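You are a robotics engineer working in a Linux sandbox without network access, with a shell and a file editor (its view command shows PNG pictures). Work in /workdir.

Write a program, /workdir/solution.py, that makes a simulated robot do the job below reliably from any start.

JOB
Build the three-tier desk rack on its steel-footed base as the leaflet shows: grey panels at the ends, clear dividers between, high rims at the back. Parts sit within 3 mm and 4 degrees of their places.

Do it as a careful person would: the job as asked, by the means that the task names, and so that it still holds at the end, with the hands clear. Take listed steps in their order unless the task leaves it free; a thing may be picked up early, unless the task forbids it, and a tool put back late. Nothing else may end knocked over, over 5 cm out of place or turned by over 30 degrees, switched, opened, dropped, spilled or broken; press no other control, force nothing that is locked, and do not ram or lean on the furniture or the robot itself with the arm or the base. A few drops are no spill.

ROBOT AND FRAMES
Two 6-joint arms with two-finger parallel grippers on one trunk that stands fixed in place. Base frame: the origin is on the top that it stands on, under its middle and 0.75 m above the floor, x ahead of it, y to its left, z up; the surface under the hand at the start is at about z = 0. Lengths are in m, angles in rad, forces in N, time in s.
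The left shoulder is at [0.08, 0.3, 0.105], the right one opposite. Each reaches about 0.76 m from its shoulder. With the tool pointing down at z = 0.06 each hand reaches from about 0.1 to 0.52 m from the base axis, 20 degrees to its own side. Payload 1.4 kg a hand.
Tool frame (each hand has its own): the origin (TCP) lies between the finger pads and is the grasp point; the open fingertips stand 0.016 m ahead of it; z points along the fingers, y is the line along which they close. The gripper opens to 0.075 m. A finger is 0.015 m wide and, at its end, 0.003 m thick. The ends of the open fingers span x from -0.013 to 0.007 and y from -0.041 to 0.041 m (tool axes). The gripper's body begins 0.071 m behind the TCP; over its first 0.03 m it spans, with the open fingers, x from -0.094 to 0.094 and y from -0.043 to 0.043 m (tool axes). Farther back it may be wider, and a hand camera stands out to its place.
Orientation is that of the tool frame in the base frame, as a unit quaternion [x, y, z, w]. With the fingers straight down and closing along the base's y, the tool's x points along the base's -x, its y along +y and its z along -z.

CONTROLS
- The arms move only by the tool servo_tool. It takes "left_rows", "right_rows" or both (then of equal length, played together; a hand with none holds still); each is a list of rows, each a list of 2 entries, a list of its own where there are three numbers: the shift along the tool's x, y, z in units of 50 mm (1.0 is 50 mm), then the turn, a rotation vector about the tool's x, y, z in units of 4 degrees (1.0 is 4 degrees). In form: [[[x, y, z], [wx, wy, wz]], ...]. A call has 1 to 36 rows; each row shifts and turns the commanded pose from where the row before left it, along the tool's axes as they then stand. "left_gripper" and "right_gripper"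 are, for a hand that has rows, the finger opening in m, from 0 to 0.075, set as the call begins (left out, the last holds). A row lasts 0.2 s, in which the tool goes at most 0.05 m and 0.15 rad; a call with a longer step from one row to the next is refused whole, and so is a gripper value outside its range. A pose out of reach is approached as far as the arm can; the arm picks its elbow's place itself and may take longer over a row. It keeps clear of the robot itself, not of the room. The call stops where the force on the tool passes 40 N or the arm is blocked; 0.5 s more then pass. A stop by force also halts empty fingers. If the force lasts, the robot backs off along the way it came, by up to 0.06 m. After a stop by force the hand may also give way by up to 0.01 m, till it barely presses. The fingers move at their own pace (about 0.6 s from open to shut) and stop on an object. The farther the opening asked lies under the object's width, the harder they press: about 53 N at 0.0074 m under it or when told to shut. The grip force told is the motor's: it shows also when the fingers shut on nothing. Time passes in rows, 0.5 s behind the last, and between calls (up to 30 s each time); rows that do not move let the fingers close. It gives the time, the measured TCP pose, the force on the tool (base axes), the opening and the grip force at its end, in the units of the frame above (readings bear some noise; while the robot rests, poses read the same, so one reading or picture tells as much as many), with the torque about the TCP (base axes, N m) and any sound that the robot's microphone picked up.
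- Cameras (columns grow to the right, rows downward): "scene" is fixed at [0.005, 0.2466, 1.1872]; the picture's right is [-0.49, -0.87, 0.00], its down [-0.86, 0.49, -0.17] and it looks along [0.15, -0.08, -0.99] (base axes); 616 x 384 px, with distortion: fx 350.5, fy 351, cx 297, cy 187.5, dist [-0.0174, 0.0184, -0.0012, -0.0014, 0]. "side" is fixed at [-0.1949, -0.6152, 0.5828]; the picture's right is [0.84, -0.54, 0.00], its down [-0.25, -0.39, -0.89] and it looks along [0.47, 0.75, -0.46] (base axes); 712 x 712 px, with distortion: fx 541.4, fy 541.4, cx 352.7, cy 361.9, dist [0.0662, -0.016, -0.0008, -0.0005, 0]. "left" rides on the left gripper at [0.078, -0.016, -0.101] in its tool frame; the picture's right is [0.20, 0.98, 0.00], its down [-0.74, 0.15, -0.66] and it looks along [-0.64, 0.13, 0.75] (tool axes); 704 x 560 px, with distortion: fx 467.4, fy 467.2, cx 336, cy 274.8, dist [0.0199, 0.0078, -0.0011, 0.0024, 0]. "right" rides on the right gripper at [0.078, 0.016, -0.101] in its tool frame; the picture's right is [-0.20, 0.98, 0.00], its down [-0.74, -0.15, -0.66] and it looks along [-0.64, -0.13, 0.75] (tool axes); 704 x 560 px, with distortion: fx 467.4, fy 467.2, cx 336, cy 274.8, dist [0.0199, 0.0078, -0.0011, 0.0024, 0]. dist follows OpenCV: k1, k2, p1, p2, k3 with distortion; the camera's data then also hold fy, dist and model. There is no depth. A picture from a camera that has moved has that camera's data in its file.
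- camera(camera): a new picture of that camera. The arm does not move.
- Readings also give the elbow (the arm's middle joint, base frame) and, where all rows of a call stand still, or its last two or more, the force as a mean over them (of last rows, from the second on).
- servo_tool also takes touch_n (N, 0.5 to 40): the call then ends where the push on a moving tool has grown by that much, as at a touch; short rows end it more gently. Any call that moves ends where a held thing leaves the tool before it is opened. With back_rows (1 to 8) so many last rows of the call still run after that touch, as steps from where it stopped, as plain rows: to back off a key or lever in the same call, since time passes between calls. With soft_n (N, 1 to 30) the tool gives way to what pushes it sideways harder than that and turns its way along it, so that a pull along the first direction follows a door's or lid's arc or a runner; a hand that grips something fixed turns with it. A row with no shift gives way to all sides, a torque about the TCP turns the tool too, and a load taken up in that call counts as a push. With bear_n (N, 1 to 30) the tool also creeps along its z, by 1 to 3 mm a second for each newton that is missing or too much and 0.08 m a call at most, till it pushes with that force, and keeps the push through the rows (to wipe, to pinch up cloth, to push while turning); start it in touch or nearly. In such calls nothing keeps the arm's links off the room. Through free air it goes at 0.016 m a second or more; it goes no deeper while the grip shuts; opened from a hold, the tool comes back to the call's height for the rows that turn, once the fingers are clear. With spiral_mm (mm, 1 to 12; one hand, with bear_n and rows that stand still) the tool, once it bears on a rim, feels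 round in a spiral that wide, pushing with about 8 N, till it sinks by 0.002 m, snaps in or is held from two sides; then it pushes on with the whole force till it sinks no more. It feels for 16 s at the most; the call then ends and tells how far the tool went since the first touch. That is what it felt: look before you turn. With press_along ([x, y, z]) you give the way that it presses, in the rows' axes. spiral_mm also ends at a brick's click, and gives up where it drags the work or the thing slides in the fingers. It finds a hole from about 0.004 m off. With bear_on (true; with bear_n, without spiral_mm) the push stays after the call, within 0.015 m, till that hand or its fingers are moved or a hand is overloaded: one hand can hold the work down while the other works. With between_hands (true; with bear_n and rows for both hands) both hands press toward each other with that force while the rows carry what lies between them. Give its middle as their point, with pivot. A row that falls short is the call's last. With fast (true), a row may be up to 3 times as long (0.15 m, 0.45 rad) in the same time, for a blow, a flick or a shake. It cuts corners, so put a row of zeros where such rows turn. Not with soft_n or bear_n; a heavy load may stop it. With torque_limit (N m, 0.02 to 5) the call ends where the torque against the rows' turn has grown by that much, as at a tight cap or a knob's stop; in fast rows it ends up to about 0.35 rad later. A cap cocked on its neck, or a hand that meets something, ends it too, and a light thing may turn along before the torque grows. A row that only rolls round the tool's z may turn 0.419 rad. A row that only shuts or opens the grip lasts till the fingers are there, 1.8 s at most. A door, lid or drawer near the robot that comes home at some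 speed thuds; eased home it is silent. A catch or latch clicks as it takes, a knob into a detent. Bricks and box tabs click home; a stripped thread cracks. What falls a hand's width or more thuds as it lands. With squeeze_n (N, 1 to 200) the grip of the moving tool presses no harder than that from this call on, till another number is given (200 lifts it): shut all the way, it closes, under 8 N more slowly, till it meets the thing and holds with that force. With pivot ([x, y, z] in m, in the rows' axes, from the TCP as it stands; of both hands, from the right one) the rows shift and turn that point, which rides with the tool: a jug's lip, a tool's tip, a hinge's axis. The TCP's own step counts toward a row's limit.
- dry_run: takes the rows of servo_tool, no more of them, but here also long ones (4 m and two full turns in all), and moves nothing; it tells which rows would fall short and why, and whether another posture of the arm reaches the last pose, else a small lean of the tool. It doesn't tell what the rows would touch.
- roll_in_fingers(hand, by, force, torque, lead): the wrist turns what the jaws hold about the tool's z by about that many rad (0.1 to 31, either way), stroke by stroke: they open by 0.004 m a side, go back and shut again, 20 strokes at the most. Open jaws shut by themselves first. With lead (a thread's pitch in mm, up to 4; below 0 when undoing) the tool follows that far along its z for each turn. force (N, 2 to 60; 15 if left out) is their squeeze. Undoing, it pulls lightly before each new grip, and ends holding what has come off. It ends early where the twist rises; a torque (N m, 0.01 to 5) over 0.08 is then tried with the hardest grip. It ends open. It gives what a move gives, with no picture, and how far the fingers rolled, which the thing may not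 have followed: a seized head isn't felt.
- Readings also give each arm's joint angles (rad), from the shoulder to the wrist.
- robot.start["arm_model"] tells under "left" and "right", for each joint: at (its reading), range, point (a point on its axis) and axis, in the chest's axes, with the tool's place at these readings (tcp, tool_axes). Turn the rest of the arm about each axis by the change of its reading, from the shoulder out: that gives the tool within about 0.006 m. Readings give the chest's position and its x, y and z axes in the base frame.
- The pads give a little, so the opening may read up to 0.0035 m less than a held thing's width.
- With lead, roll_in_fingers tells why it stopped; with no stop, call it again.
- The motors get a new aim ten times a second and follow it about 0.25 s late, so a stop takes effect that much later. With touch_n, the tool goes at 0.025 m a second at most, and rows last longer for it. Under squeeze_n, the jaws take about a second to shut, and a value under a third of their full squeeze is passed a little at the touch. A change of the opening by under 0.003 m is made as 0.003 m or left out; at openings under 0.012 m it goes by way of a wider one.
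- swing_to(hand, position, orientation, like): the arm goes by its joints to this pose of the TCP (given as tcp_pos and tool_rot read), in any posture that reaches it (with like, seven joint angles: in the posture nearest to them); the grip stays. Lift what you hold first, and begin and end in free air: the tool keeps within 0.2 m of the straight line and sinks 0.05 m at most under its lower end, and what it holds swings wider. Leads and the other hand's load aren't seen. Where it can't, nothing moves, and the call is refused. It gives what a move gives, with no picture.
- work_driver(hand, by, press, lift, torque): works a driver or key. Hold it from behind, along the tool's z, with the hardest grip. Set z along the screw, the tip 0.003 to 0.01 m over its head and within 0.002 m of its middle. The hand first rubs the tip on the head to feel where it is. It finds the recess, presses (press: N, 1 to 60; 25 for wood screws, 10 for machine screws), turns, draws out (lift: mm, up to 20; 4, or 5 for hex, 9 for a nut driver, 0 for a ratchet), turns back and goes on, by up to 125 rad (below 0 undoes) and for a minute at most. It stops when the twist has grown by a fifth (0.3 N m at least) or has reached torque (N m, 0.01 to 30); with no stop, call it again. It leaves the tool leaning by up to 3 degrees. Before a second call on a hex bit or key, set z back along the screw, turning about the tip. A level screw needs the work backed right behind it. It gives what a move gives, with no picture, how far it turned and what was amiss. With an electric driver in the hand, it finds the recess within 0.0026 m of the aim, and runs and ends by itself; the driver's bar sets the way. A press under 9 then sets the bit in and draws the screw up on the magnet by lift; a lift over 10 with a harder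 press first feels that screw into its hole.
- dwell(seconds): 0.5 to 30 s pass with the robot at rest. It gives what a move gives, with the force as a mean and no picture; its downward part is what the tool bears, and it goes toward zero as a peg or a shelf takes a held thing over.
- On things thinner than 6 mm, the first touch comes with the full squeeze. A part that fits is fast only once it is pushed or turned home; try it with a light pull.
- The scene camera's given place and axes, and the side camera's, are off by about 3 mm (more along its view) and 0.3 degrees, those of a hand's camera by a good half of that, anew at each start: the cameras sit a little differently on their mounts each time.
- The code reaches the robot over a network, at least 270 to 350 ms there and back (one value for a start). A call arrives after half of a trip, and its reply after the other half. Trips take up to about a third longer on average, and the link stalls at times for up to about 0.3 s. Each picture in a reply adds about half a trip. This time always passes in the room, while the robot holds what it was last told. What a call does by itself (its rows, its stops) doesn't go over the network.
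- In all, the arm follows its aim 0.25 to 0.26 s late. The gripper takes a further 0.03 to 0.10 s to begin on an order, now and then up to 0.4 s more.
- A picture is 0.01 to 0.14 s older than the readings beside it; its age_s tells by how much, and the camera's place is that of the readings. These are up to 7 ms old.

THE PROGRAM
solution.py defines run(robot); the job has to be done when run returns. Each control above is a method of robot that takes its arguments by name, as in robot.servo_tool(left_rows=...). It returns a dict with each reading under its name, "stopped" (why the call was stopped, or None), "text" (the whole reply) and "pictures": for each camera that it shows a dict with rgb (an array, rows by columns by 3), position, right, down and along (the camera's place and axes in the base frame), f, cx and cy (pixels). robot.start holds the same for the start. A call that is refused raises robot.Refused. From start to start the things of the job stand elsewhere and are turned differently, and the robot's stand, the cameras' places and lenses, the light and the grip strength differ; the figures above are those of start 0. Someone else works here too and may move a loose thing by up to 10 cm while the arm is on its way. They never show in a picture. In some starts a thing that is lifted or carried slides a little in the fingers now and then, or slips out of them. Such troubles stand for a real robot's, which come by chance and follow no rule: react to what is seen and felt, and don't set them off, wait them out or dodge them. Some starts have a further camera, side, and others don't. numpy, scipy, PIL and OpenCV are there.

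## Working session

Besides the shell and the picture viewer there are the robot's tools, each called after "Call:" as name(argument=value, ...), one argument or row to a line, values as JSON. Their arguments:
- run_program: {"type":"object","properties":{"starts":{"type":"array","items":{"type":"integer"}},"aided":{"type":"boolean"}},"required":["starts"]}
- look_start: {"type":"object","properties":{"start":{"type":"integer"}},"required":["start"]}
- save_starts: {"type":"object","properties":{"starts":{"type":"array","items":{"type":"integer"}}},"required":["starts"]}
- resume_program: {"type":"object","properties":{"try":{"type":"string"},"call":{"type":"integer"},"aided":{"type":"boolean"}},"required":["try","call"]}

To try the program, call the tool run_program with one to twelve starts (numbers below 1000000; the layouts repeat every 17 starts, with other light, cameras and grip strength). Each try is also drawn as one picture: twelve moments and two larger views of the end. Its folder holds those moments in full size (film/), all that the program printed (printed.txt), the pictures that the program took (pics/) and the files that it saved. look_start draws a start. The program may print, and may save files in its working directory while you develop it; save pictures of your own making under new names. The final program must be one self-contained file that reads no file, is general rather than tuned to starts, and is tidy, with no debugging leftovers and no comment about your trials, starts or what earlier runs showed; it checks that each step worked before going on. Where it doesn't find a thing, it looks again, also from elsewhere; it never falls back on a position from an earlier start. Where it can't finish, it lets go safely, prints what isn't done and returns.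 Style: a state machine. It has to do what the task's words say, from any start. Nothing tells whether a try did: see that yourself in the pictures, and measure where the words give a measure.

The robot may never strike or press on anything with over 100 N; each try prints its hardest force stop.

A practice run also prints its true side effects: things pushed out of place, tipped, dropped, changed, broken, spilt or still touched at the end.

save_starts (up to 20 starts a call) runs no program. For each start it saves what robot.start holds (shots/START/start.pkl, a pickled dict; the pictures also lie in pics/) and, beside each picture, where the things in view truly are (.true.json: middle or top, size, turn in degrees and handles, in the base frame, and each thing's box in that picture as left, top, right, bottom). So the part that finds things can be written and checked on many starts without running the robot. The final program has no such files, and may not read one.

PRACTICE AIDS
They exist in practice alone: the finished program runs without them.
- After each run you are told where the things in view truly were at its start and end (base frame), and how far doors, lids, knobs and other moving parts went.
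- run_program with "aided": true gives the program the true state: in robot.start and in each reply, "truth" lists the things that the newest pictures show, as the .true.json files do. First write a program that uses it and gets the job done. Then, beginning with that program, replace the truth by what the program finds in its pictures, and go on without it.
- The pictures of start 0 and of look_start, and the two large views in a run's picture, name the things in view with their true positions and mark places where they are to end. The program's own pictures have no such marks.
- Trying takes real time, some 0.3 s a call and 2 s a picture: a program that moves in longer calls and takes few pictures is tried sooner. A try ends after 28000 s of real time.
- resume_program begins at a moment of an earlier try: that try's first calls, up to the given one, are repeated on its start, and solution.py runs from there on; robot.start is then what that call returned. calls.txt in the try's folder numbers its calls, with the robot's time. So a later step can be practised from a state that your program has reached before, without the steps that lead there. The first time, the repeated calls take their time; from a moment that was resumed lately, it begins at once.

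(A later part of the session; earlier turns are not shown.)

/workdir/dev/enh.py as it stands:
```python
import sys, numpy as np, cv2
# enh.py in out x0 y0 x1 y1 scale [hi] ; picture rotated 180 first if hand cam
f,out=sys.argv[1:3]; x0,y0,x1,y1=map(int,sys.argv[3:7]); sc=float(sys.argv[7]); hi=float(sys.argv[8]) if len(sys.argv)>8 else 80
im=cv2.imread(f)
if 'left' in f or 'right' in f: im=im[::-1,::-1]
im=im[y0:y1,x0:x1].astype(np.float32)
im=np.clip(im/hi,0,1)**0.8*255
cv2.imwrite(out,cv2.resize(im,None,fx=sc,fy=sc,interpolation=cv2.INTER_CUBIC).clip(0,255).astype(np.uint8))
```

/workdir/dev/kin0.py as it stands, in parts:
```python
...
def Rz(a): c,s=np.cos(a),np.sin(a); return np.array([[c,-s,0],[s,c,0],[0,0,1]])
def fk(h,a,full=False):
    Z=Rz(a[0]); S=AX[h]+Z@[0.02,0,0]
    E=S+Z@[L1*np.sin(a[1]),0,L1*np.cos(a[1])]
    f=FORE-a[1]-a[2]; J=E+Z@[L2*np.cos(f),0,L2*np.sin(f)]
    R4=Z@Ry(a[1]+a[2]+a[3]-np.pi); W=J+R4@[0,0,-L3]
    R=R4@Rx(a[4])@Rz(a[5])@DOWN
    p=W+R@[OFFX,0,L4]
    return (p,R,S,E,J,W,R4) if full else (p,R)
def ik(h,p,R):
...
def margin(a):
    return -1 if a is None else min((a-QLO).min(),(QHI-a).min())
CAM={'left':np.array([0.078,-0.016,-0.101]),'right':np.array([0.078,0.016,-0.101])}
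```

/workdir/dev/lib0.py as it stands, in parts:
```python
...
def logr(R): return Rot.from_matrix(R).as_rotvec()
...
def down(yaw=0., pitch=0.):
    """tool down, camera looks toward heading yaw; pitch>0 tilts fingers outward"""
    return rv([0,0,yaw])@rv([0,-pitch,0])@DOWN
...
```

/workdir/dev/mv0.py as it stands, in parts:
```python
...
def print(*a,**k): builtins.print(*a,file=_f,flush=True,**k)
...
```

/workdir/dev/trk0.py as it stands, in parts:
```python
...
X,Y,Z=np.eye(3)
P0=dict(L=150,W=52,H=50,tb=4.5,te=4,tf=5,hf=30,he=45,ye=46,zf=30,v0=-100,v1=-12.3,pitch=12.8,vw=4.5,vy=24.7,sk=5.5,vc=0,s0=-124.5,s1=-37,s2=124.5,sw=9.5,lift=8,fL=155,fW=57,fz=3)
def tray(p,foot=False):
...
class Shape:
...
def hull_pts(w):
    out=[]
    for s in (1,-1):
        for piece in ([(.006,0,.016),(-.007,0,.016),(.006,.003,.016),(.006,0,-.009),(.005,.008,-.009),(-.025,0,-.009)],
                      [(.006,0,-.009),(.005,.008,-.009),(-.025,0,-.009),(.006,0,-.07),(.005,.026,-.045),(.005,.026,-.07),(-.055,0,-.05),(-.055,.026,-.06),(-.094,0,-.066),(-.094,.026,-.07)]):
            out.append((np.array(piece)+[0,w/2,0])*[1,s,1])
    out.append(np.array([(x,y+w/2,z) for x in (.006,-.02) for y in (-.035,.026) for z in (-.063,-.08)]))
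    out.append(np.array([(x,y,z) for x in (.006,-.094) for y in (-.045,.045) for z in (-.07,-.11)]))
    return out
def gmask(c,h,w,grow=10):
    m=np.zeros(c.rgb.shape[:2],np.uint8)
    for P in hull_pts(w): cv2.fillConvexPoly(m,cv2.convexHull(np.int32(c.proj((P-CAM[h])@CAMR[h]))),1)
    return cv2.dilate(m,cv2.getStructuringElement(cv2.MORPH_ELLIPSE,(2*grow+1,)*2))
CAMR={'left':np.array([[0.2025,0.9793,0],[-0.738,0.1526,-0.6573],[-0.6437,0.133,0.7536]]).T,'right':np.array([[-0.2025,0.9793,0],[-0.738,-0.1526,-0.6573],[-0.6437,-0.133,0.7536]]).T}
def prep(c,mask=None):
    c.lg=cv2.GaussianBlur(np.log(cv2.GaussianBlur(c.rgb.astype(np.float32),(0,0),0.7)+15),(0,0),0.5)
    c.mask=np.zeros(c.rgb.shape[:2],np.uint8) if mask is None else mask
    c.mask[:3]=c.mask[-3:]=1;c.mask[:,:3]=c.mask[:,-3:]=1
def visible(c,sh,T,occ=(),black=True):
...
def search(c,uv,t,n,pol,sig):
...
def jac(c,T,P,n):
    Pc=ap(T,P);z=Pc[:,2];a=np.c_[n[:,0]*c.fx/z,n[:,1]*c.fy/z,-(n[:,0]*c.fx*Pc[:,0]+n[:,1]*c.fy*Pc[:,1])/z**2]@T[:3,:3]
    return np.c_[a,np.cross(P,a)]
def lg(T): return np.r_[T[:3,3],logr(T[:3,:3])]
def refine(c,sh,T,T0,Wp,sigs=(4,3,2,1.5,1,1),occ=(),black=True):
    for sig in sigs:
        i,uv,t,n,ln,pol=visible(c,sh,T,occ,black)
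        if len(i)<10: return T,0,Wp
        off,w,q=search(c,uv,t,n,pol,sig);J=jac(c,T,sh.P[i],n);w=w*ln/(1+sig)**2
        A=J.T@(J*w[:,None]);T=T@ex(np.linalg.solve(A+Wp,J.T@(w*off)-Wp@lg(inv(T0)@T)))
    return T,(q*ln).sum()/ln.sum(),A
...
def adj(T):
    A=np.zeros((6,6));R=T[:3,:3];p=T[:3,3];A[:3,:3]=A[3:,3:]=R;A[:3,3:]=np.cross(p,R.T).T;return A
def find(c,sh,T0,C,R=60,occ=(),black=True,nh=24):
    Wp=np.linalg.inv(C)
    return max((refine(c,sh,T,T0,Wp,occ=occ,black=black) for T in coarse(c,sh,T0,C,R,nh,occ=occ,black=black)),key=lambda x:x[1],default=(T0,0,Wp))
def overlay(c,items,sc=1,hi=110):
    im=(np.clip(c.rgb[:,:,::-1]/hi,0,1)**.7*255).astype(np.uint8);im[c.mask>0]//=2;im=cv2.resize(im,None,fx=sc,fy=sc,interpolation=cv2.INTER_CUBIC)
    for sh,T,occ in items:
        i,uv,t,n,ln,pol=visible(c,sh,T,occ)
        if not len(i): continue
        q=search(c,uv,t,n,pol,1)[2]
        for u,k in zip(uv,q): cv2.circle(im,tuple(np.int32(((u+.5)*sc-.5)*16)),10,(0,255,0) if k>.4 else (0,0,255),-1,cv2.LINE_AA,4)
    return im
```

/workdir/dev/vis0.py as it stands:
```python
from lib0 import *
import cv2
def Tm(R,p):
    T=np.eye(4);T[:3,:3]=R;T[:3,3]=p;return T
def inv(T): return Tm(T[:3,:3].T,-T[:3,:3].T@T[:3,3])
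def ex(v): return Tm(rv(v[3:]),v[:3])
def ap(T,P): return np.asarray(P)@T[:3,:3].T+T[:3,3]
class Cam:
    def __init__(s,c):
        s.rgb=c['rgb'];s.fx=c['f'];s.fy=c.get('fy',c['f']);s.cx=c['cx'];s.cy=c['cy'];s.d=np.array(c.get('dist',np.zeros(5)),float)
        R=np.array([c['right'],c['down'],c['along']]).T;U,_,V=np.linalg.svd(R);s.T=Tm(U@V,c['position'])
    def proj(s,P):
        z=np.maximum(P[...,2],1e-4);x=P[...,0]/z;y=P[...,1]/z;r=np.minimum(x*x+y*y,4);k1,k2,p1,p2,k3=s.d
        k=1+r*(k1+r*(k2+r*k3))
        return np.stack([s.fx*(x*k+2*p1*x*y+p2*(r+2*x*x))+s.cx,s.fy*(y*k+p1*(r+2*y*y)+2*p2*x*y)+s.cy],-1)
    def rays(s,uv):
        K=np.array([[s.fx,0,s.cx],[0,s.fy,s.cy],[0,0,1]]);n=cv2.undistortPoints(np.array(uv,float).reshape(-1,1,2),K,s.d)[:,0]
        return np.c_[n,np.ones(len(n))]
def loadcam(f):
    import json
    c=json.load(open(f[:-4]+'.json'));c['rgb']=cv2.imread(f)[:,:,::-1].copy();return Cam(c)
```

View /workdir/view/a.png

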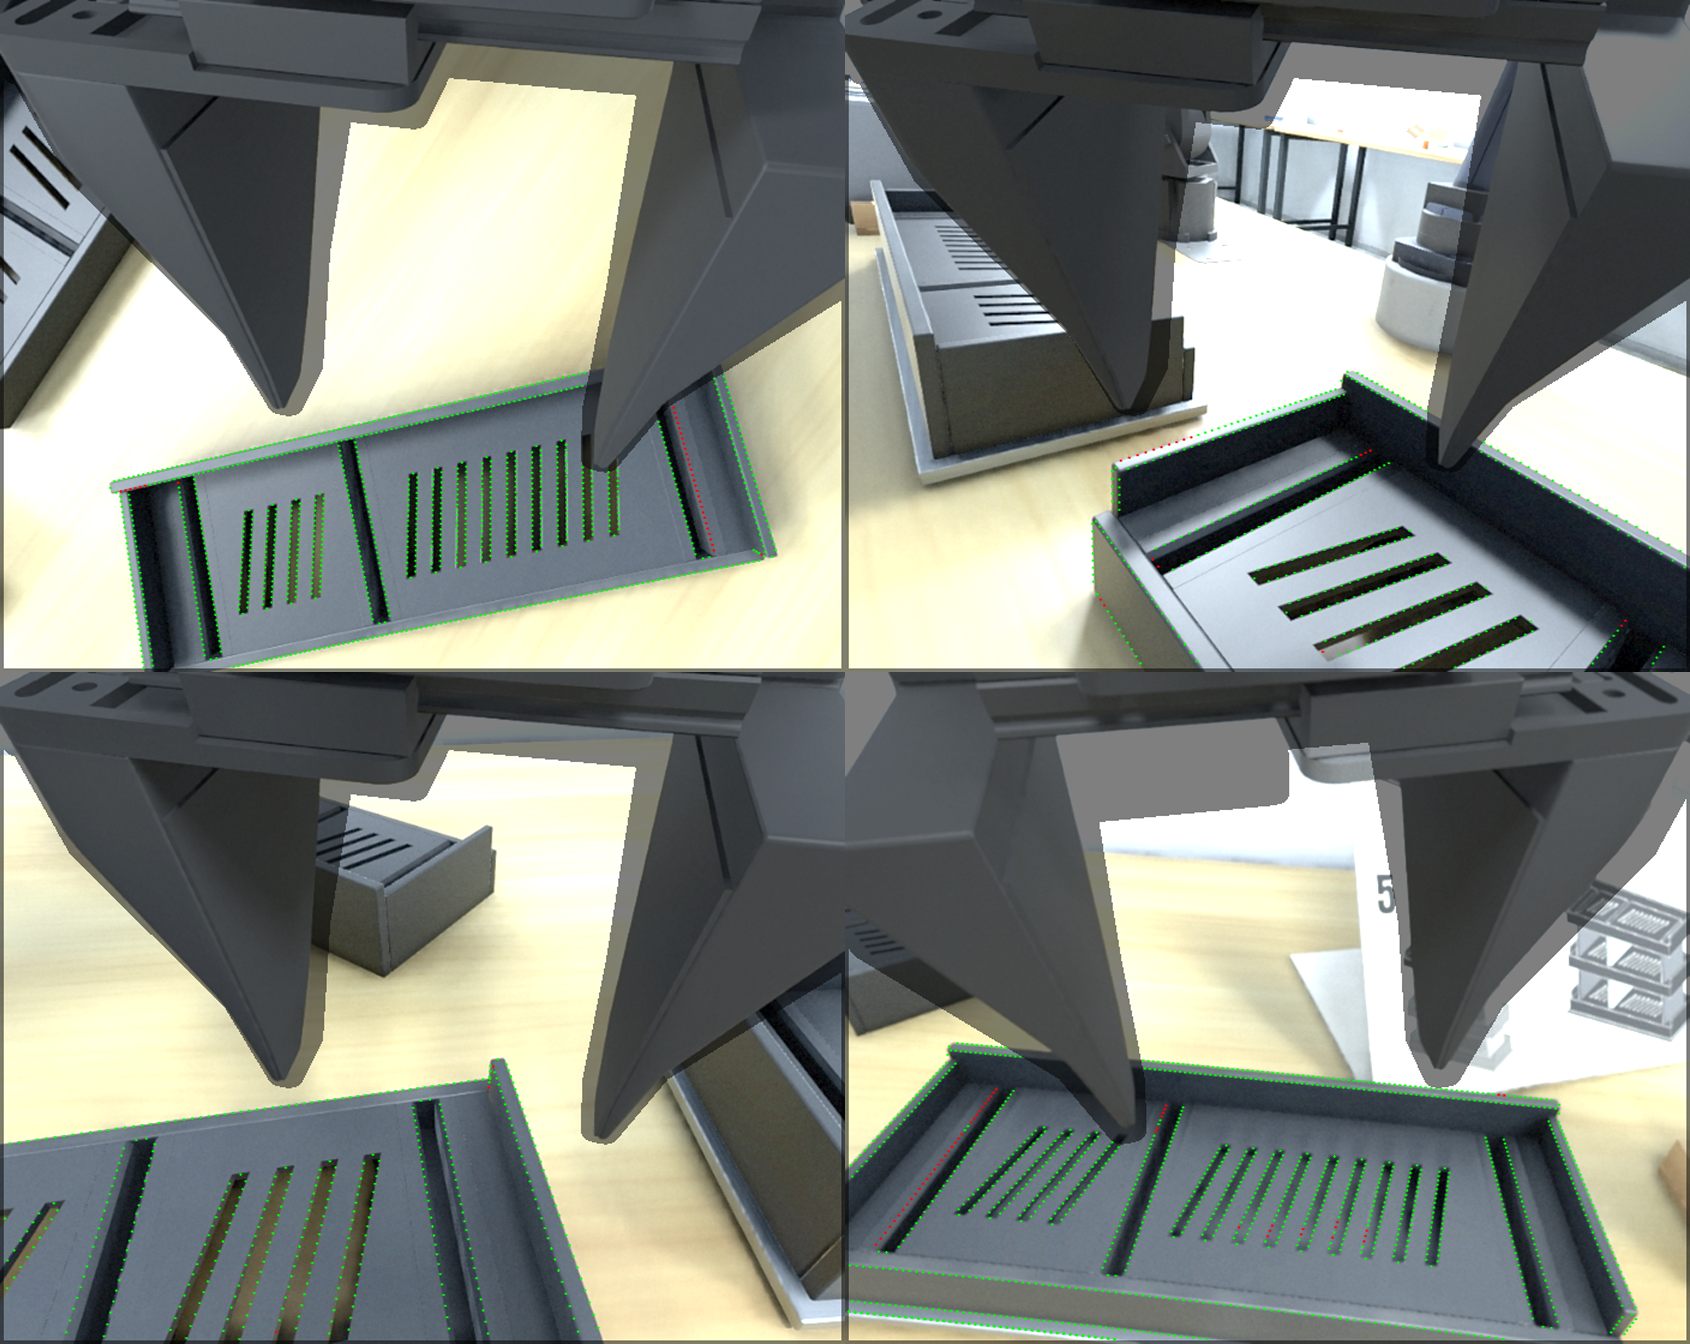

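```bash
cd /workdir/dev; python3 - <<'EOF'
s=open('trk0.py').read()
s=s.replace("for P in hull_pts(w): cv2.fillConvexPoly(m,cv2.convexHull(np.int32(c.proj((P-CAM[h])@CAMR[h]))),1)","for P in hull_pts(w): cv2.fillConvexPoly(m,cv2.convexHull(np.int32(c.proj((P*[1,1 if h=='left' else -1,1]-CAM[h])@CAMR[h]))),1)")
s=s.replace("(.005,.026,-.045),(.005,.026,-.07)","(.005,.027,-.044),(.005,.027,-.07)").replace("(.005,.008,-.009)","(.005,.009,-.008)")
s=s.replace("P0=dict(L=150,W=52,H=50,tb=4.5,te=4,tf=5,hf=30,he=45,ye=46,zf=30,v0=-100,v1=-12.3,pitch=12.8,vw=4.5,vy=24.7,sk=5.5,vc=0,s0=-124.5,s1=-37,s2=124.5,sw=9.5,lift=8,fL=155,fW=57,fz=3)","P0=dict(L=150,W=51.8,H=49.4,tb=5.7,te=4.4,tf=5.85,hf=27.5,he=43,ye=45.9,zf=27.8,v0=-99.7,v1=-11.46,pitch=12.82,vw=4.5,vy=24.8,sk=6,vc=-3.07,s0=-124.3,s1=-36.16,s2=124.3,sw=8.9,lift=8,fL=155,fW=57,fz=4)")
open('trk0.py','w').write(s)
EOF
python3 t4.py | tail -2; cat > t5.py <<'EOF'
from trk0 import *
from scipy.optimize import least_squares
p,V=pickle.load(open('fit4.pkl','rb'))
objs=[Tm(Rz(np.radians(94)),[.23,.251,0]),Tm(Rz(np.radians(49)),[.524,.223,0]),Tm(Rz(np.radians(-91)),[.269,-.122,0])]
def grav(h,a):
    p,R,S,E,J,W,R4=fk(h,a,True)
    M=[((S+E)/2,1.2,1),((E+J)/2,1.0,2),((J+W)/2,.45,3),(W+R@[0,0,.02],.4,4),(W+R@[.01,0,.08],.6,5)]
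    ay=Rz(a[0])[:,1];ax=[(S,Z),(S,ay),(E,ay),(J,ay),(W,R4[:,0]),(W,-R[:,2])]
    return np.array([sum(np.cross(c-o,[0,0,-9.8*m])@u for c,m,k in M if k>=j) for j,(o,u) in enumerate(ax)])
h='left'
D=[]
for f,k,T,q in V:
    if h in f and q>0.7:
        c=loadcam(f);Tt=c.T@inv(Tm(CAMR[h],CAM[h]));a=ik(h,Tt[:3,3],Tt[:3,:3]);D.append((a,k,T,grav(h,a),f))
def res(v,mode):
    r=[]
    for a,k,T,g,f in D:
        aa=a+v[:6]+v[6:12]*g*(mode>0)
        p,R=fk(h,aa);Tc=Tm(R,p)@Tm(CAMR[h],CAM[h])@ex(v[12:18]);To=objs[k]@ex([v[18+3*k],v[19+3*k],0,0,0,v[20+3*k]])
        if mode>1:
            Tt=To@inv(T)@inv(Tm(CAMR[h],CAM[h])@ex(v[12:18]));r.append((ik(h,Tt[:3,3],Tt[:3,:3])-aa)/.005)
        else:
            e=lg(inv(Tc)@To@inv(T));r.append(e/([.001]*3+[.005]*3))
    return np.r_[np.ravel(r),v[:6]/.05,v[6:12]/.05,v[12:18]/([.002]*3+[.003]*3),v[18:]/([.0003,.0003,.005]*3)]
for mode in (0,1,2):
    s=least_squares(res,np.zeros(27),args=(mode,));r=s.fun[:6*len(D)].reshape(-1,6)
    print('mode',mode,'off',np.degrees(s.x[:6]),'comp',np.degrees(s.x[6:12]),'cam',s.x[12:15]*1000,np.degrees(s.x[15:18]),'rms',r.std(0))
for d,x in zip(D,r): print(d[4][-12:-9],np.degrees(x*.005).round(2),d[0].round(2),d[3].round(2))
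EOF
python3 t5.py
```

```text
{'L': 150.0, 'W': 51.92, 'H': 49.18, 'tb': 5.74, 'te': 4.42, 'tf': 5.88, 'hf': 27.33, 'he': 43.18, 'ye': 45.9, 'zf': 27.65, 'v0': -99.81, 'v1': -11.5, 'pitch': 12.83, 'vw': 4.54, 'vy': 24.82, 'sk': 5.98, 'vc': -3.14, 's0': -124.44, 's1': -36.23, 's2': 124.4, 'sw': 8.85, 'lift': 8.0, 'fL': 152.8, 'fW': 55.68, 'fz': 7.6}
[0.91, 0.87, 0.91, 0.85, 0.85, 0.88, 0.83, 0.83, 0.9, 0.88, 0.81, 0.86, 0.81, 0.83, 0.87, 0.89, 0.85, 0.87, 0.89, 0.84, 0.64, 0.76, 0.78, 0.54, 0.85, 0.84, 0.64, 0.64]
mode 0 off [-0.0859  0.4418 -0.5176  0.9728  0.198  -2.7428] comp [ 0. -0.  0.  0.  0.  0.] cam [-0.0158 -0.4231  3.5423] [-0.1841 -0.0665 -0.0477] rms [1.7167 1.1051 1.3658 1.4464 1.3372 0.9384]
mode 1 off [-0.1051  0.4523 -0.4513  0.7896  0.265  -2.7102] comp [ 0.     -0.0001  0.0096  0.8292 -1.223  -0.2477] cam [-0.0629 -0.0171  3.1878] [-0.1666 -0.0811 -0.0597] rms [1.6103 1.0547 1.2851 1.1896 1.3458 0.9704]
mode 2 off [-0.1211  0.3352 -2.2679  0.783   0.277  -2.7015] comp [ 0.      0.0388  0.392   0.8234 -1.2121  0.6113] cam [-0.391   0.354   2.7371] [-0.24   -0.0136  0.0061] rms [0.8409 1.8329 1.6964 1.4174 1.3045 1.1224]
050 [-0.29 -0.99  0.9  -0.59  0.19  0.49] [-0.39 -0.41  2.12  1.4   0.01 -1.82] [ 0.    1.74  4.86  0.06 -0.06  0.  ]
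052 [ 0.75  0.8  -0.06  0.09  0.07 -0.83] [-1.05 -0.34  2.21  1.36  0.34 -0.87] [ 0.    2.02  4.64 -0.17 -0.22  0.01]
055 [-0.17  0.11  0.42 -0.41 -0.32 -0.04] [ 0.42 -0.48  2.21  1.41 -0.54 -1.72] [0.   1.2  4.81 0.   0.23 0.  ]
057 [ 0.01 -0.01  0.2  -0.26 -0.19 -0.03] [ 0.16 -0.31  2.07  1.45 -0.29 -0.78] [ 0.    2.29  4.67 -0.14  0.12 -0.01]
060 [-0.12 -0.2   0.36 -0.24  0.08  0.09] [-0.1  -0.38  1.98  1.46 -0.12  0.93] [ 0.    1.86  4.8   0.09  0.11 -0.01]
062 [-0.02 -0.16  0.21 -0.08  0.1  -0.06] [-0.56 -0.29  2.01  1.42  0.22  1.68] [ 0.    2.56  4.81  0.01 -0.06 -0.  ]
065 [-0.24  0.27 -0.19 -0.12  0.07 -0.07] [-0.33 -0.17  1.98  1.43  0.16  1.82] [ 0.    3.38  4.69 -0.13 -0.03  0.  ]
067 [-0.27 -1.23  0.84 -0.56  0.02 -0.13] [ 0.06 -0.36  2.08  1.4  -0.14  1.89] [0.   2.09 4.84 0.03 0.13 0.  ]
070 [-0.22 -0.25  0.37 -0.26  0.16  0.55] [-0.61  0.13  1.61  1.08  0.58 -1.53] [ 0.    6.26  5.21  0.4  -0.33  0.02]
072 [-0.14 -0.4  -0.26  0.21  0.41  0.24] [-0.12  0.58  0.99  1.36 -0.26 -1.21] [0.   9.29 4.96 0.27 0.09 0.01]
075 [ 0.18  0.31 -0.53  0.73 -0.13 -0.18] [ 0.35  0.44  1.41  1.32 -0.7  -1.59] [ 0.    8.16  4.78 -0.03  0.31 -0.  ]
077 [ 0.25 -0.38  0.26 -0.4   0.03  0.29] [ 0.04 -0.03  1.76  0.97 -0.41 -0.39] [ 0.    5.11  5.36  0.56  0.18 -0.01]
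080 [ 0.1  -0.22 -0.3   0.38 -0.39  0.17] [-0.47  0.43  1.19  1.29  0.48  0.66] [ 0.    8.27  5.01  0.29 -0.21  0.01]
082 [ 0.16 -0.07 -0.37  0.41 -0.3  -0.  ] [-0.52  0.63  1.04  1.4   0.71  1.87] [ 0.    9.54  4.88  0.11 -0.31 -0.02]
085 [-0.15  0.25 -1.03  0.74  0.27  0.29] [-0.1   0.61  1.04  1.32 -0.11  1.64] [ 0.    9.53  5.    0.24  0.12 -0.01]
087 [-0.1  -0.17 -0.27  0.22  0.22  0.31] [ 0.27  0.44  1.25  1.28 -0.61  1.85] [ 0.    8.36  5.03  0.25  0.35 -0.  ]
090 [-0.21  0.41  0.29 -0.25 -0.68 -0.05] [ 0.67 -0.43  2.3   1.29 -0.59 -1.6 ] [ 0.    1.48  4.78 -0.03  0.26 -0.  ]
092 [ 0.09  0.38  0.23 -0.36 -0.82 -0.25] [ 0.6  -0.39  2.29  1.31 -0.27 -0.24] [ 0.    1.64  4.64 -0.16  0.13 -0.02]
095 [ 0.2   0.98 -0.8   0.64  0.87 -0.51] [-0.53  0.01  1.97  1.31 -0.45 -1.84] [ 0.    4.63  4.57 -0.18  0.19 -0.  ]
097 [ 0.17  0.57 -0.29  0.12  0.35 -0.3 ] [-0.71  0.01  1.96  1.05  0.06  0.45] [ 0.    4.95  4.88  0.12 -0.01  0.  ]
```

```bash
cd /workdir/dev; cat > lay.py <<'EOF'
import json,glob,numpy as np
def layout(s):
    th={}
    for f in glob.glob(f'/workdir/shots/{s}/pics/*.true.json'):
        for t in json.load(open(f))['things']: th[(t['name'],tuple(t['centre']))]=t
    o={}
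    for k in sorted(th): t=th[k]; o.setdefault(t['name'],[]).append((t['centre'][0],t['centre'][1],np.radians(t['yaw'])))
    return o
EOF
cat > t6.py <<'EOF'
from trk0 import *
from lay import layout
def zmax(h,xy,R):
    best=0
    for z in np.arange(0.1,0.40,0.005):
        a=ik(h,np.r_[xy,z],R)
        if margin(a)>0.03: best=z
    return best
for s in range(17):
    o=layout(s);bx,by,byaw=o['rack base'][0];out=[]
    for h in ('left','right'):
        for flip in (0,1):
            c=[]
            for phi in range(-28,43,7):
                p=np.array([bx,by,0])+Rz(byaw)@[0,.049,0]
                R=down(byaw+np.pi*flip,np.radians(phi))
                # can this hand pick each shelf so?
                pk=[margin(ik(h,np.array([x,y,.047])+Rz(w)@[0,.049,0],down(w+np.pi*flip,np.radians(phi))))>0.03 for x,y,w in o['black rack shelf']]
                c.append((zmax(h,p[:2],R),phi,pk))
            z,phi,pk=max(c); zz=[max([x[0] for x in c if x[2][k]],default=0) for k in (0,1)]
            out.append(f"{h[0]}{flip}: {z:.3f}@{phi:3d} pick[{zz[0]:.3f} {zz[1]:.3f}]")
    print(s,f'({bx},{by},{np.degrees(byaw):.0f})',' | '.join(out))
EOF
python3 t6.py
```

```text
0 (0.241,0.207,101) l0: 0.170@-28 pick[0.000 0.000] | l1: 0.225@ 42 pick[0.225 0.000] | r0: 0.240@ 42 pick[0.000 0.000] | r1: 0.000@ 42 pick[0.000 0.000]
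1 (0.213,0.114,-79) l0: 0.305@ 42 pick[0.000 0.215] | l1: 0.000@ 42 pick[0.000 0.000] | r0: 0.000@ 42 pick[0.000 0.000] | r1: 0.270@ 42 pick[0.000 0.000]
2 (0.233,0.358,-84) l0: 0.170@ -7 pick[0.000 0.000] | l1: 0.175@ 14 pick[0.175 0.165] | r0: 0.000@ 42 pick[0.000 0.000] | r1: 0.000@ 42 pick[0.000 0.000]
3 (0.295,0.242,136) l0: 0.000@ 42 pick[0.000 0.000] | l1: 0.330@ 42 pick[0.330 0.330] | r0: 0.000@ 42 pick[0.000 0.000] | r1: 0.000@ 42 pick[0.000 0.000]
4 (0.243,0.134,-70) l0: 0.310@ 42 pick[0.310 0.310] | l1: 0.000@ 42 pick[0.000 0.000] | r0: 0.000@ 42 pick[0.000 0.000] | r1: 0.210@ 42 pick[0.000 0.000]
5 (0.25,0.034,82) l0: 0.000@ 42 pick[0.000 0.000] | l1: 0.315@ 42 pick[0.315 0.290] | r0: 0.345@ 42 pick[0.000 0.000] | r1: 0.000@ 42 pick[0.000 0.000]
6 (0.268,0.206,-92) l0: 0.195@ 35 pick[0.000 0.000] | l1: 0.195@-28 pick[0.190 0.000] | r0: 0.000@ 42 pick[0.000 0.000] | r1: 0.175@ 42 pick[0.000 0.000]
7 (0.262,0.348,73) l0: 0.200@ 28 pick[0.000 0.000] | l1: 0.160@-14 pick[0.140 0.000] | r0: 0.000@ 42 pick[0.000 0.000] | r1: 0.000@ 42 pick[0.000 0.000]
8 (0.225,0.201,82) l0: 0.140@ -7 pick[0.140 0.000] | l1: 0.170@ 21 pick[0.000 0.170] | r0: 0.250@ 42 pick[0.000 0.000] | r1: 0.000@ 42 pick[0.000 0.000]
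9 (0.269,-0.122,-91) l0: 0.250@ 42 pick[0.000 0.250] | l1: 0.000@ 42 pick[0.000 0.000] | r0: 0.245@-28 pick[0.000 0.000] | r1: 0.265@ 42 pick[0.000 0.000]
10 (0.219,-0.094,-177) l0: 0.145@-28 pick[0.145 0.145] | l1: 0.140@ 42 pick[0.140 0.140] | r0: 0.230@-28 pick[0.000 0.000] | r1: 0.280@ 42 pick[0.000 0.000]
11 (0.283,0.21,-147) l0: 0.220@-28 pick[0.220 0.000] | l1: 0.235@ 42 pick[0.235 0.235] | r0: 0.000@ 42 pick[0.000 0.000] | r1: 0.215@ 42 pick[0.000 0.000]
12 (0.24,0.037,57) l0: 0.210@-28 pick[0.210 0.210] | l1: 0.220@ 42 pick[0.220 0.220] | r0: 0.340@ 42 pick[0.000 0.000] | r1: 0.000@ 42 pick[0.000 0.000]
13 (0.202,0.16,83) l0: 0.160@-21 pick[0.160 0.160] | l1: 0.220@ 42 pick[0.200 0.215] | r0: 0.295@ 42 pick[0.000 0.000] | r1: 0.000@ 42 pick[0.000 0.000]
14 (0.331,-0.135,-92) l0: 0.185@ 42 pick[0.185 0.185] | l1: 0.000@ 42 pick[0.000 0.000] | r0: 0.230@-28 pick[0.000 0.000] | r1: 0.240@ 42 pick[0.240 0.000]
15 (0.288,0.197,-104) l0: 0.175@ 21 pick[0.175 0.175] | l1: 0.175@ -7 pick[0.000 0.175] | r0: 0.000@ 42 pick[0.000 0.000] | r1: 0.200@ 42 pick[0.000 0.000]
16 (0.346,0.317,-93) l0: 0.165@ -7 pick[0.000 0.000] | l1: 0.160@ 28 pick[0.160 0.000] | r0: 0.000@ 42 pick[0.000 0.000] | r1: 0.000@ 42 pick[0.000 0.000]
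```

```bash
cd /workdir/dev; cat > t7.py <<'EOF'
from trk0 import *
from lay import layout
def zmax(h,xy,R,z0):
    best=0
    for z in np.arange(z0,0.40,0.005):
        a=ik(h,np.r_[xy,z],R)
        if margin(a)>0.03 and a[1]>-0.6: best=z
        else: break
    return best
print('end grips: min tilt giving 0.29 / max z')
for s in range(17):
    o=layout(s);bx,by,byaw=o['rack base'][0];out=[]
    for h in ('left','right'):
        for end in (-1,1):
            c=[]
            for flip in (-1,1):
              for phi in range(-28,57,7):
                p=np.array([bx,by,0])+Rz(byaw)@[end*.148,0,0]
                c.append((zmax(h,p[:2],down(byaw+np.pi/2*flip,np.radians(phi)),0.245),phi,flip))
            z,phi,fl=max(c);m=min([x[1] for x in c if x[0]>=0.29],default=99)
            out.append(f"{h[0]}{end:+d}: {z:.3f}@{phi:3d} min {m}")
    print(s,f'({bx},{by},{np.degrees(byaw):.0f})',' | '.join(out))
print('upper panels: tilt ranges that reach tcp z .18...235 ; holder tilt ranges')
def rng(l): return f"{min(l)}..{max(l)}" if l else '-'
for s in range(17):
    o=layout(s);bx,by,byaw=o['rack base'][0];out=[]
    for h in ('left','right'):
        for x in (-.124,-.036,.124):
            p=np.array([bx,by,0])+Rz(byaw)@[x,0,0]
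            c=[phi for flip in (-1,1) for phi in range(-30,71,5) if zmax(h,(p+Rz(byaw+np.pi/2*flip)@[-.02,0,0])[:2],down(byaw+np.pi/2*flip,np.radians(phi)),0.18)>=0.235]
            out.append(rng(c))
        hs=[]
        for x,y,_ in sorted(o['grey end panel']+o['clear rack divider'],key=lambda t:-t[1]):
            hs.append(rng([phi for phi in range(-30,71,5) if zmax(h,[x-.02,y],down(0,np.radians(phi)),0.07)>=0.13]))
        out.append('['+' '.join(hs)+']')
    print(s,'L',*out[:4],' R',*out[4:])
EOF
python3 t7.py
```

```text
end grips: min tilt giving 0.29 / max z
0 (0.241,0.207,101) l-1: 0.270@ 56 min 99 | l+1: 0.255@ 28 min 99 | r-1: 0.325@ 56 min 49 | r+1: 0.000@ 56 min 99
1 (0.213,0.114,-79) l-1: 0.000@ 56 min 99 | l+1: 0.000@ 56 min 99 | r-1: 0.000@ 56 min 99 | r+1: 0.350@ 56 min 42
2 (0.233,0.358,-84) l-1: 0.310@ 56 min 49 | l+1: 0.320@ 49 min 42 | r-1: 0.000@ 56 min 99 | r+1: 0.000@ 56 min 99
3 (0.295,0.242,136) l-1: 0.000@ 56 min 99 | l+1: 0.000@ 56 min 99 | r-1: 0.300@ 56 min 56 | r+1: 0.000@ 56 min 99
4 (0.243,0.134,-70) l-1: 0.000@ 56 min 99 | l+1: 0.000@ 56 min 99 | r-1: 0.000@ 56 min 99 | r+1: 0.385@ 56 min 35
5 (0.25,0.034,82) l-1: 0.265@ 56 min 99 | l+1: 0.365@ 49 min 35 | r-1: 0.250@ 56 min 99 | r+1: 0.000@ 56 min 99
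6 (0.268,0.206,-92) l-1: 0.335@ 42 min 35 | l+1: 0.335@ 56 min 49 | r-1: 0.000@ 56 min 99 | r+1: 0.260@ 56 min 99
7 (0.262,0.348,73) l-1: 0.290@ 35 min 35 | l+1: 0.295@ 56 min 56 | r-1: 0.000@ 56 min 99 | r+1: 0.000@ 56 min 99
8 (0.225,0.201,82) l-1: 0.300@ 56 min 56 | l+1: 0.280@ 35 min 99 | r-1: 0.000@ 56 min 99 | r+1: 0.000@ 56 min 99
9 (0.269,-0.122,-91) l-1: 0.325@ 56 min 49 | l+1: 0.000@ 56 min 99 | r-1: 0.290@ 56 min 56 | r+1: 0.305@ 35 min 35
10 (0.219,-0.094,-177) l-1: 0.315@ 56 min 56 | l+1: 0.400@ 56 min 35 | r-1: 0.290@ 56 min 56 | r+1: 0.300@ 35 min 35
11 (0.283,0.21,-147) l-1: 0.300@ 56 min 56 | l+1: 0.300@ 35 min 35 | r-1: 0.000@ 56 min 99 | r+1: 0.325@ 56 min 49
12 (0.24,0.037,57) l-1: 0.355@ 56 min 42 | l+1: 0.400@ 56 min 28 | r-1: 0.000@ 56 min 99 | r+1: 0.000@ 56 min 99
13 (0.202,0.16,83) l-1: 0.265@ 56 min 99 | l+1: 0.250@ 28 min 99 | r-1: 0.000@ 56 min 99 | r+1: 0.000@ 56 min 99
14 (0.331,-0.135,-92) l-1: 0.350@ 56 min 42 | l+1: 0.000@ 56 min 99 | r-1: 0.320@ 56 min 49 | r+1: 0.390@ 49 min 35
15 (0.288,0.197,-104) l-1: 0.400@ 56 min 35 | l+1: 0.375@ 56 min 42 | r-1: 0.000@ 56 min 99 | r+1: 0.000@ 56 min 99
16 (0.346,0.317,-93) l-1: 0.390@ 56 min 35 | l+1: 0.400@ 56 min 35 | r-1: 0.000@ 56 min 99 | r+1: 0.000@ 56 min 99
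upper panels: tilt ranges that reach tcp z .18...235 ; holder tilt ranges
0 L -30..70 -30..60 - [-5..70 5..70 15..70 35..70 60..70 -]  R 40..70 60..70 - [-10..70 -10..70 -15..70 -15..70 -15..30 -10..20]
1 L - - - [20..70 40..70 70..70 - - -]  R - 60..70 30..70 [-15..70 -15..45 -15..25 -10..20 -10..15 -10..20]
2 L 30..70 25..25 25..30 [-10..70 -10..70 -5..70 0..70 5..70 15..70]  R - - - [30..70 15..70 5..70 0..70 -5..70 -10..70]
3 L - - - [-5..70 0..70 10..70 20..70 35..70 55..70]  R 45..70 50..70 70..70 [5..70 0..70 -5..70 -10..70 -10..65 -10..45]
4 L - - - [20..70 40..70 70..70 - - -]  R 70..70 50..70 25..70 [-15..70 -15..45 -15..25 -10..20 -10..15 -10..20]
5 L -30..70 30..70 20..45 [45..70 65..70 - - - -]  R -30..-30 - - [-10..50 -10..40 -10..30 -10..30 -10..30 -10..35]
6 L 20..30 20..30 25..70 [-5..70 5..70 15..70 35..70 60..70 -]  R - - 60..70 [-10..70 -10..70 -15..70 -15..70 -15..30 -10..20]
7 L - 25..25 -30..70 [-10..70 -10..70 -5..70 0..70 5..70 15..70]  R - - - [30..70 15..70 5..70 0..70 -5..70 -10..70]
8 L -30..70 25..35 25..25 [5..70 20..70 35..70 65..70 - -]  R - - - [-10..70 -15..70 -15..55 -15..30 -10..20 -10..20]
9 L -30..70 50..70 - [- - - - - -]  R -30..70 25..70 20..30 [-10..35 -10..40 -10..60 -10..70 -5..70 0..70]
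10 L 35..70 30..70 25..70 [- - - - - -]  R -30..70 25..70 25..25 [-10..35 -10..40 -10..60 -10..70 -5..70 0..70]
11 L -30..70 25..70 25..25 [-5..70 0..70 10..70 20..70 35..70 55..70]  R - - 40..70 [5..70 0..70 -5..70 -10..70 -10..65 -10..45]
12 L 25..70 20..70 20..45 [45..70 65..70 - - - -]  R - - - [-10..50 -10..40 -10..30 -10..30 -10..30 -10..35]
13 L -30..65 -30..60 - [20..70 40..70 70..70 - - -]  R - - - [-15..70 -15..45 -15..25 -10..20 -10..15 -10..20]
14 L 35..70 50..70 - [- - - - - -]  R 35..70 25..70 20..40 [-10..35 -10..40 -10..60 -10..70 -5..70 0..70]
15 L 20..40 20..35 20..70 [0..70 10..70 20..70 35..70 55..70 -]  R - - - [0..70 -5..70 -10..70 -10..60 -10..40 -10..35]
16 L 20..70 20..50 20..55 [-10..70 -10..70 -5..70 0..70 5..70 15..70]  R - - - [30..70 15..70 5..70 0..70 -5..70 -10..70]
```

```bash
cd /workdir; d=runs/005_start14/pics; python3 dev/enh.py $d/028_right.png view/a.png 60 250 704 560 2.4 190; python3 dev/enh.py $d/033_right.png view/b.png 130 110 520 560 1.9 190;python3 dev/enh.py $d/035_right.png view/c.png 130 200 640 560 1.6 190; python3 - <<'EOF'
from PIL import Image
a=Image.open('view/a.png');b=Image.open('view/b.png');c=Image.open('view/c.png')
W=Image.new('RGB',(max(a.width,b.width+c.width),a.height+b.height));W.paste(a,(0,0));W.paste(b,(0,a.height));W.paste(c,(b.width,a.height));W.save('view/a.png')
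EOF
```

```text
(no output)
```

View /workdir/view/a.png

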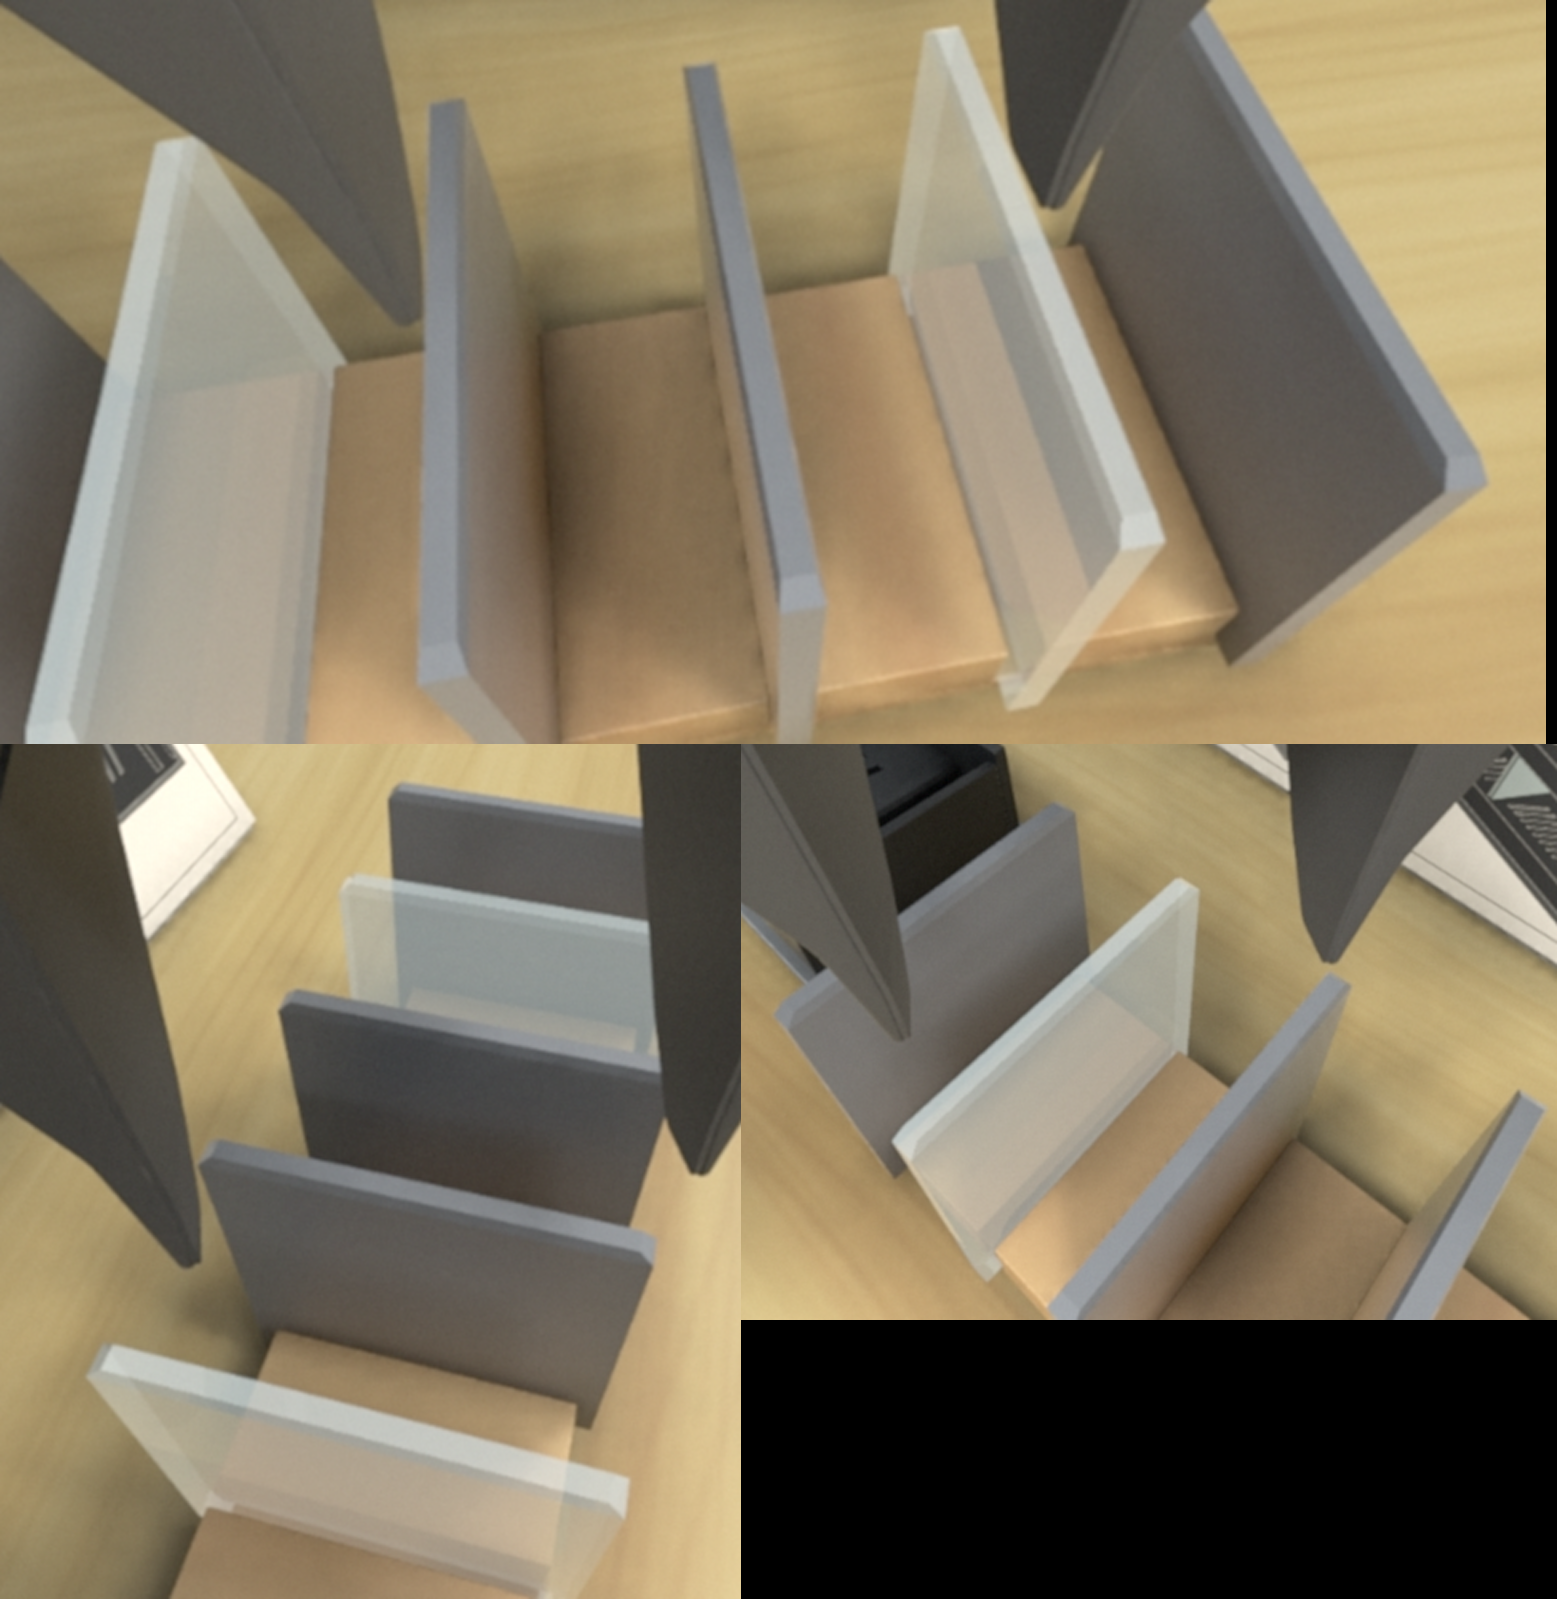

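```bash
cd /workdir/dev; cat >> trk0.py <<'EOF'
Q0=dict(t=3,w=45.5,h=49,tt=2.2,wt=43,c=3,bw=40,bh=26,bl=132,zc=55)
def panel(p,o=np.zeros(3)):
    g={k:v/1000 for k,v in p.items()};t,w,h,tt,wt,c=[g[k] for k in 't w h tt wt c'.split()];E=[]
    def e(a,b,n1,n2): E.append((o+a,o+b,n1,n2,np.zeros(3)))
    for s in (-1,1):
        for u in (-1,1):
            e((s*t,u*w,c-h),(s*t,u*w,h-c),s*X,u*Y)
            e((s*tt,-wt,u*h),(s*tt,wt,u*h),s*X+.25*u*Z,u*Z)
            e((-tt,s*wt,u*h),(tt,s*wt,u*h),s*Y+u*Z,u*Z)
            e((-t,s*w,u*(h-c)),(t,s*w,u*(h-c)),s*Y+u*Z,s*Y)
            for v in (-1,1): e((s*t,v*w,u*(h-c)),(s*tt,v*wt,u*h),s*X+.25*u*Z,v*Y+u*Z)
    return E,np.array([[o-(t,w,h-c),o+(t,w,h-c)],[o-(tt,wt,h),o+(tt,wt,h)]])
def holder(p,present=range(6)):
    g={k:v/1000 for k,v in p.items()};E=[];bl,bw,bh=g['bl'],g['bw'],g['bh'];B=[[(-bl,-bw,0),(bl,bw,bh)]]
    def e(a,b,n1,n2): E.append((np.array(a,float),np.array(b,float),n1,n2,np.zeros(3)))
    for i in present: e_,b=panel(p,np.array([(i-2.5)*.044,0,g['zc']]));E+=e_;B+=list(b)
    for s in (-1,1):
        e((-bl,s*bw,bh),(bl,s*bw,bh),s*Y,Z);e((s*bl,-bw,bh),(s*bl,bw,bh),s*X,Z)
        e((-bl,s*bw,0),(bl,s*bw,0),s*Y,-Z);e((s*bl,-bw,0),(s*bl,bw,0),s*X,-Z)
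        for u in (-1,1): e((s*bl,u*bw,0),(s*bl,u*bw,bh),s*X,u*Y)
    return E,np.array(B,float)
EOF
cat > t8.py <<'EOF'
from trk0 import *
from scipy.linalg import solve
To=Tm(Rz(-np.pi/2),[.293,-.475,0])
fs=[('../runs/005_start14/pics/%03d_right.png'%i,w,To) for i,w in ((24,.006),(28,.075),(30,.075),(33,.075),(35,.075))]+[('../runs/003_start3/pics/019_right.png',.075,Tm(Rz(-np.pi/2),[.293,-.075,0]))]
sh=Shape(*holder(Q0));V=[]
for f,w,To in fs:
    c=loadcam(f);prep(c,gmask(c,'right',w))
    T0=inv(c.T)@To;A=adj(inv(T0));C=A@np.diag([.008]*3+[.04]*3)**2@A.T
    T,q,_=find(c,sh,T0,C,black=False);Tc=To@inv(T)
    print(f[-14:],round(q,2),(Tc[:3,3]-c.T[:3,3])*1000,np.degrees(logr(Tc[:3,:3]@c.T[:3,:3].T)));V.append([c,T,q])
p=dict(Q0);keys=[k for k in p if k not in('h','zc')]
for it in range(8):
    Hs=np.eye(len(keys))*1e-1;gs=np.zeros(len(keys))
    S=Shape(*holder(p));dP=[Shape(*holder({**p,k:p[k]+1}),S.n).P-S.P for k in keys]
    for v in V:
        c,T=v[:2];T,v[2],_=refine(c,S,T,T,np.eye(6),(2,1.5,1) if it<4 else (1,1),black=False);v[1]=T
        i,uv,t,n,ln,pol=visible(c,S,T,black=False);off,w,q=search(c,uv,t,n,pol,4 if it<4 else 1.5);J=jac(c,T,S.P[i],n);w=w*ln
        K=np.array([(J[:,:3]*d[i]).sum(1) for d in dP]).T
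        A=J.T@(J*w[:,None]);Bm=J.T@(K*w[:,None]);Hs+=K.T@(K*w[:,None])-Bm.T@solve(A,Bm);gs+=K.T@(w*off)-Bm.T@solve(A,J.T@(w*off))
    for k,x in zip(keys,solve(Hs,gs)): p[k]+=x
print({k:round(float(x),2) for k,x in p.items()});print([round(float(v[2]),2) for v in V])
S=Shape(*holder(p))
ims=[overlay(V[j][0],[(S,V[j][1],())],1.3,220)[::-1,::-1][200:] for j in (1,2,0,4)]
cv2.imwrite('../view/a.png',np.vstack([np.hstack(ims[:2]),np.hstack(ims[2:])]))
EOF
sed -i 's/i,uv,t,n,ln,pol=visible(c,sh,T,occ)$/i,uv,t,n,ln,pol=visible(c,sh,T,occ,False)/' trk0.py; python3 t8.py
```

```text
/024_right.png 0.66 [-6.2862  1.2384 -1.9728] [ 1.0567 -0.7656  3.5736]
/028_right.png 0.65 [-0.6223 -3.9931 -2.213 ] [ 1.1448 -0.2313  3.2523]
/030_right.png 0.61 [ 0.5889 -3.9666 -2.3536] [ 1.0326 -0.1221  3.3096]
/033_right.png 0.78 [-7.5906  1.1722 -0.2107] [ 1.0691 -0.0875  3.6909]
/035_right.png 0.64 [ 6.2677 -1.139  -3.6948] [1.1457 0.3032 3.2902]
/019_right.png 0.68 [-5.779   2.2517 -3.6274] [ 1.1205 -0.1279 -0.4651]
{'t': 3.06, 'w': 45.59, 'h': 49.0, 'tt': 2.36, 'wt': 42.63, 'c': 3.14, 'bw': 40.1, 'bh': 24.88, 'bl': 128.0, 'zc': 55.0}
[0.68, 0.68, 0.63, 0.8, 0.68, 0.71]
```

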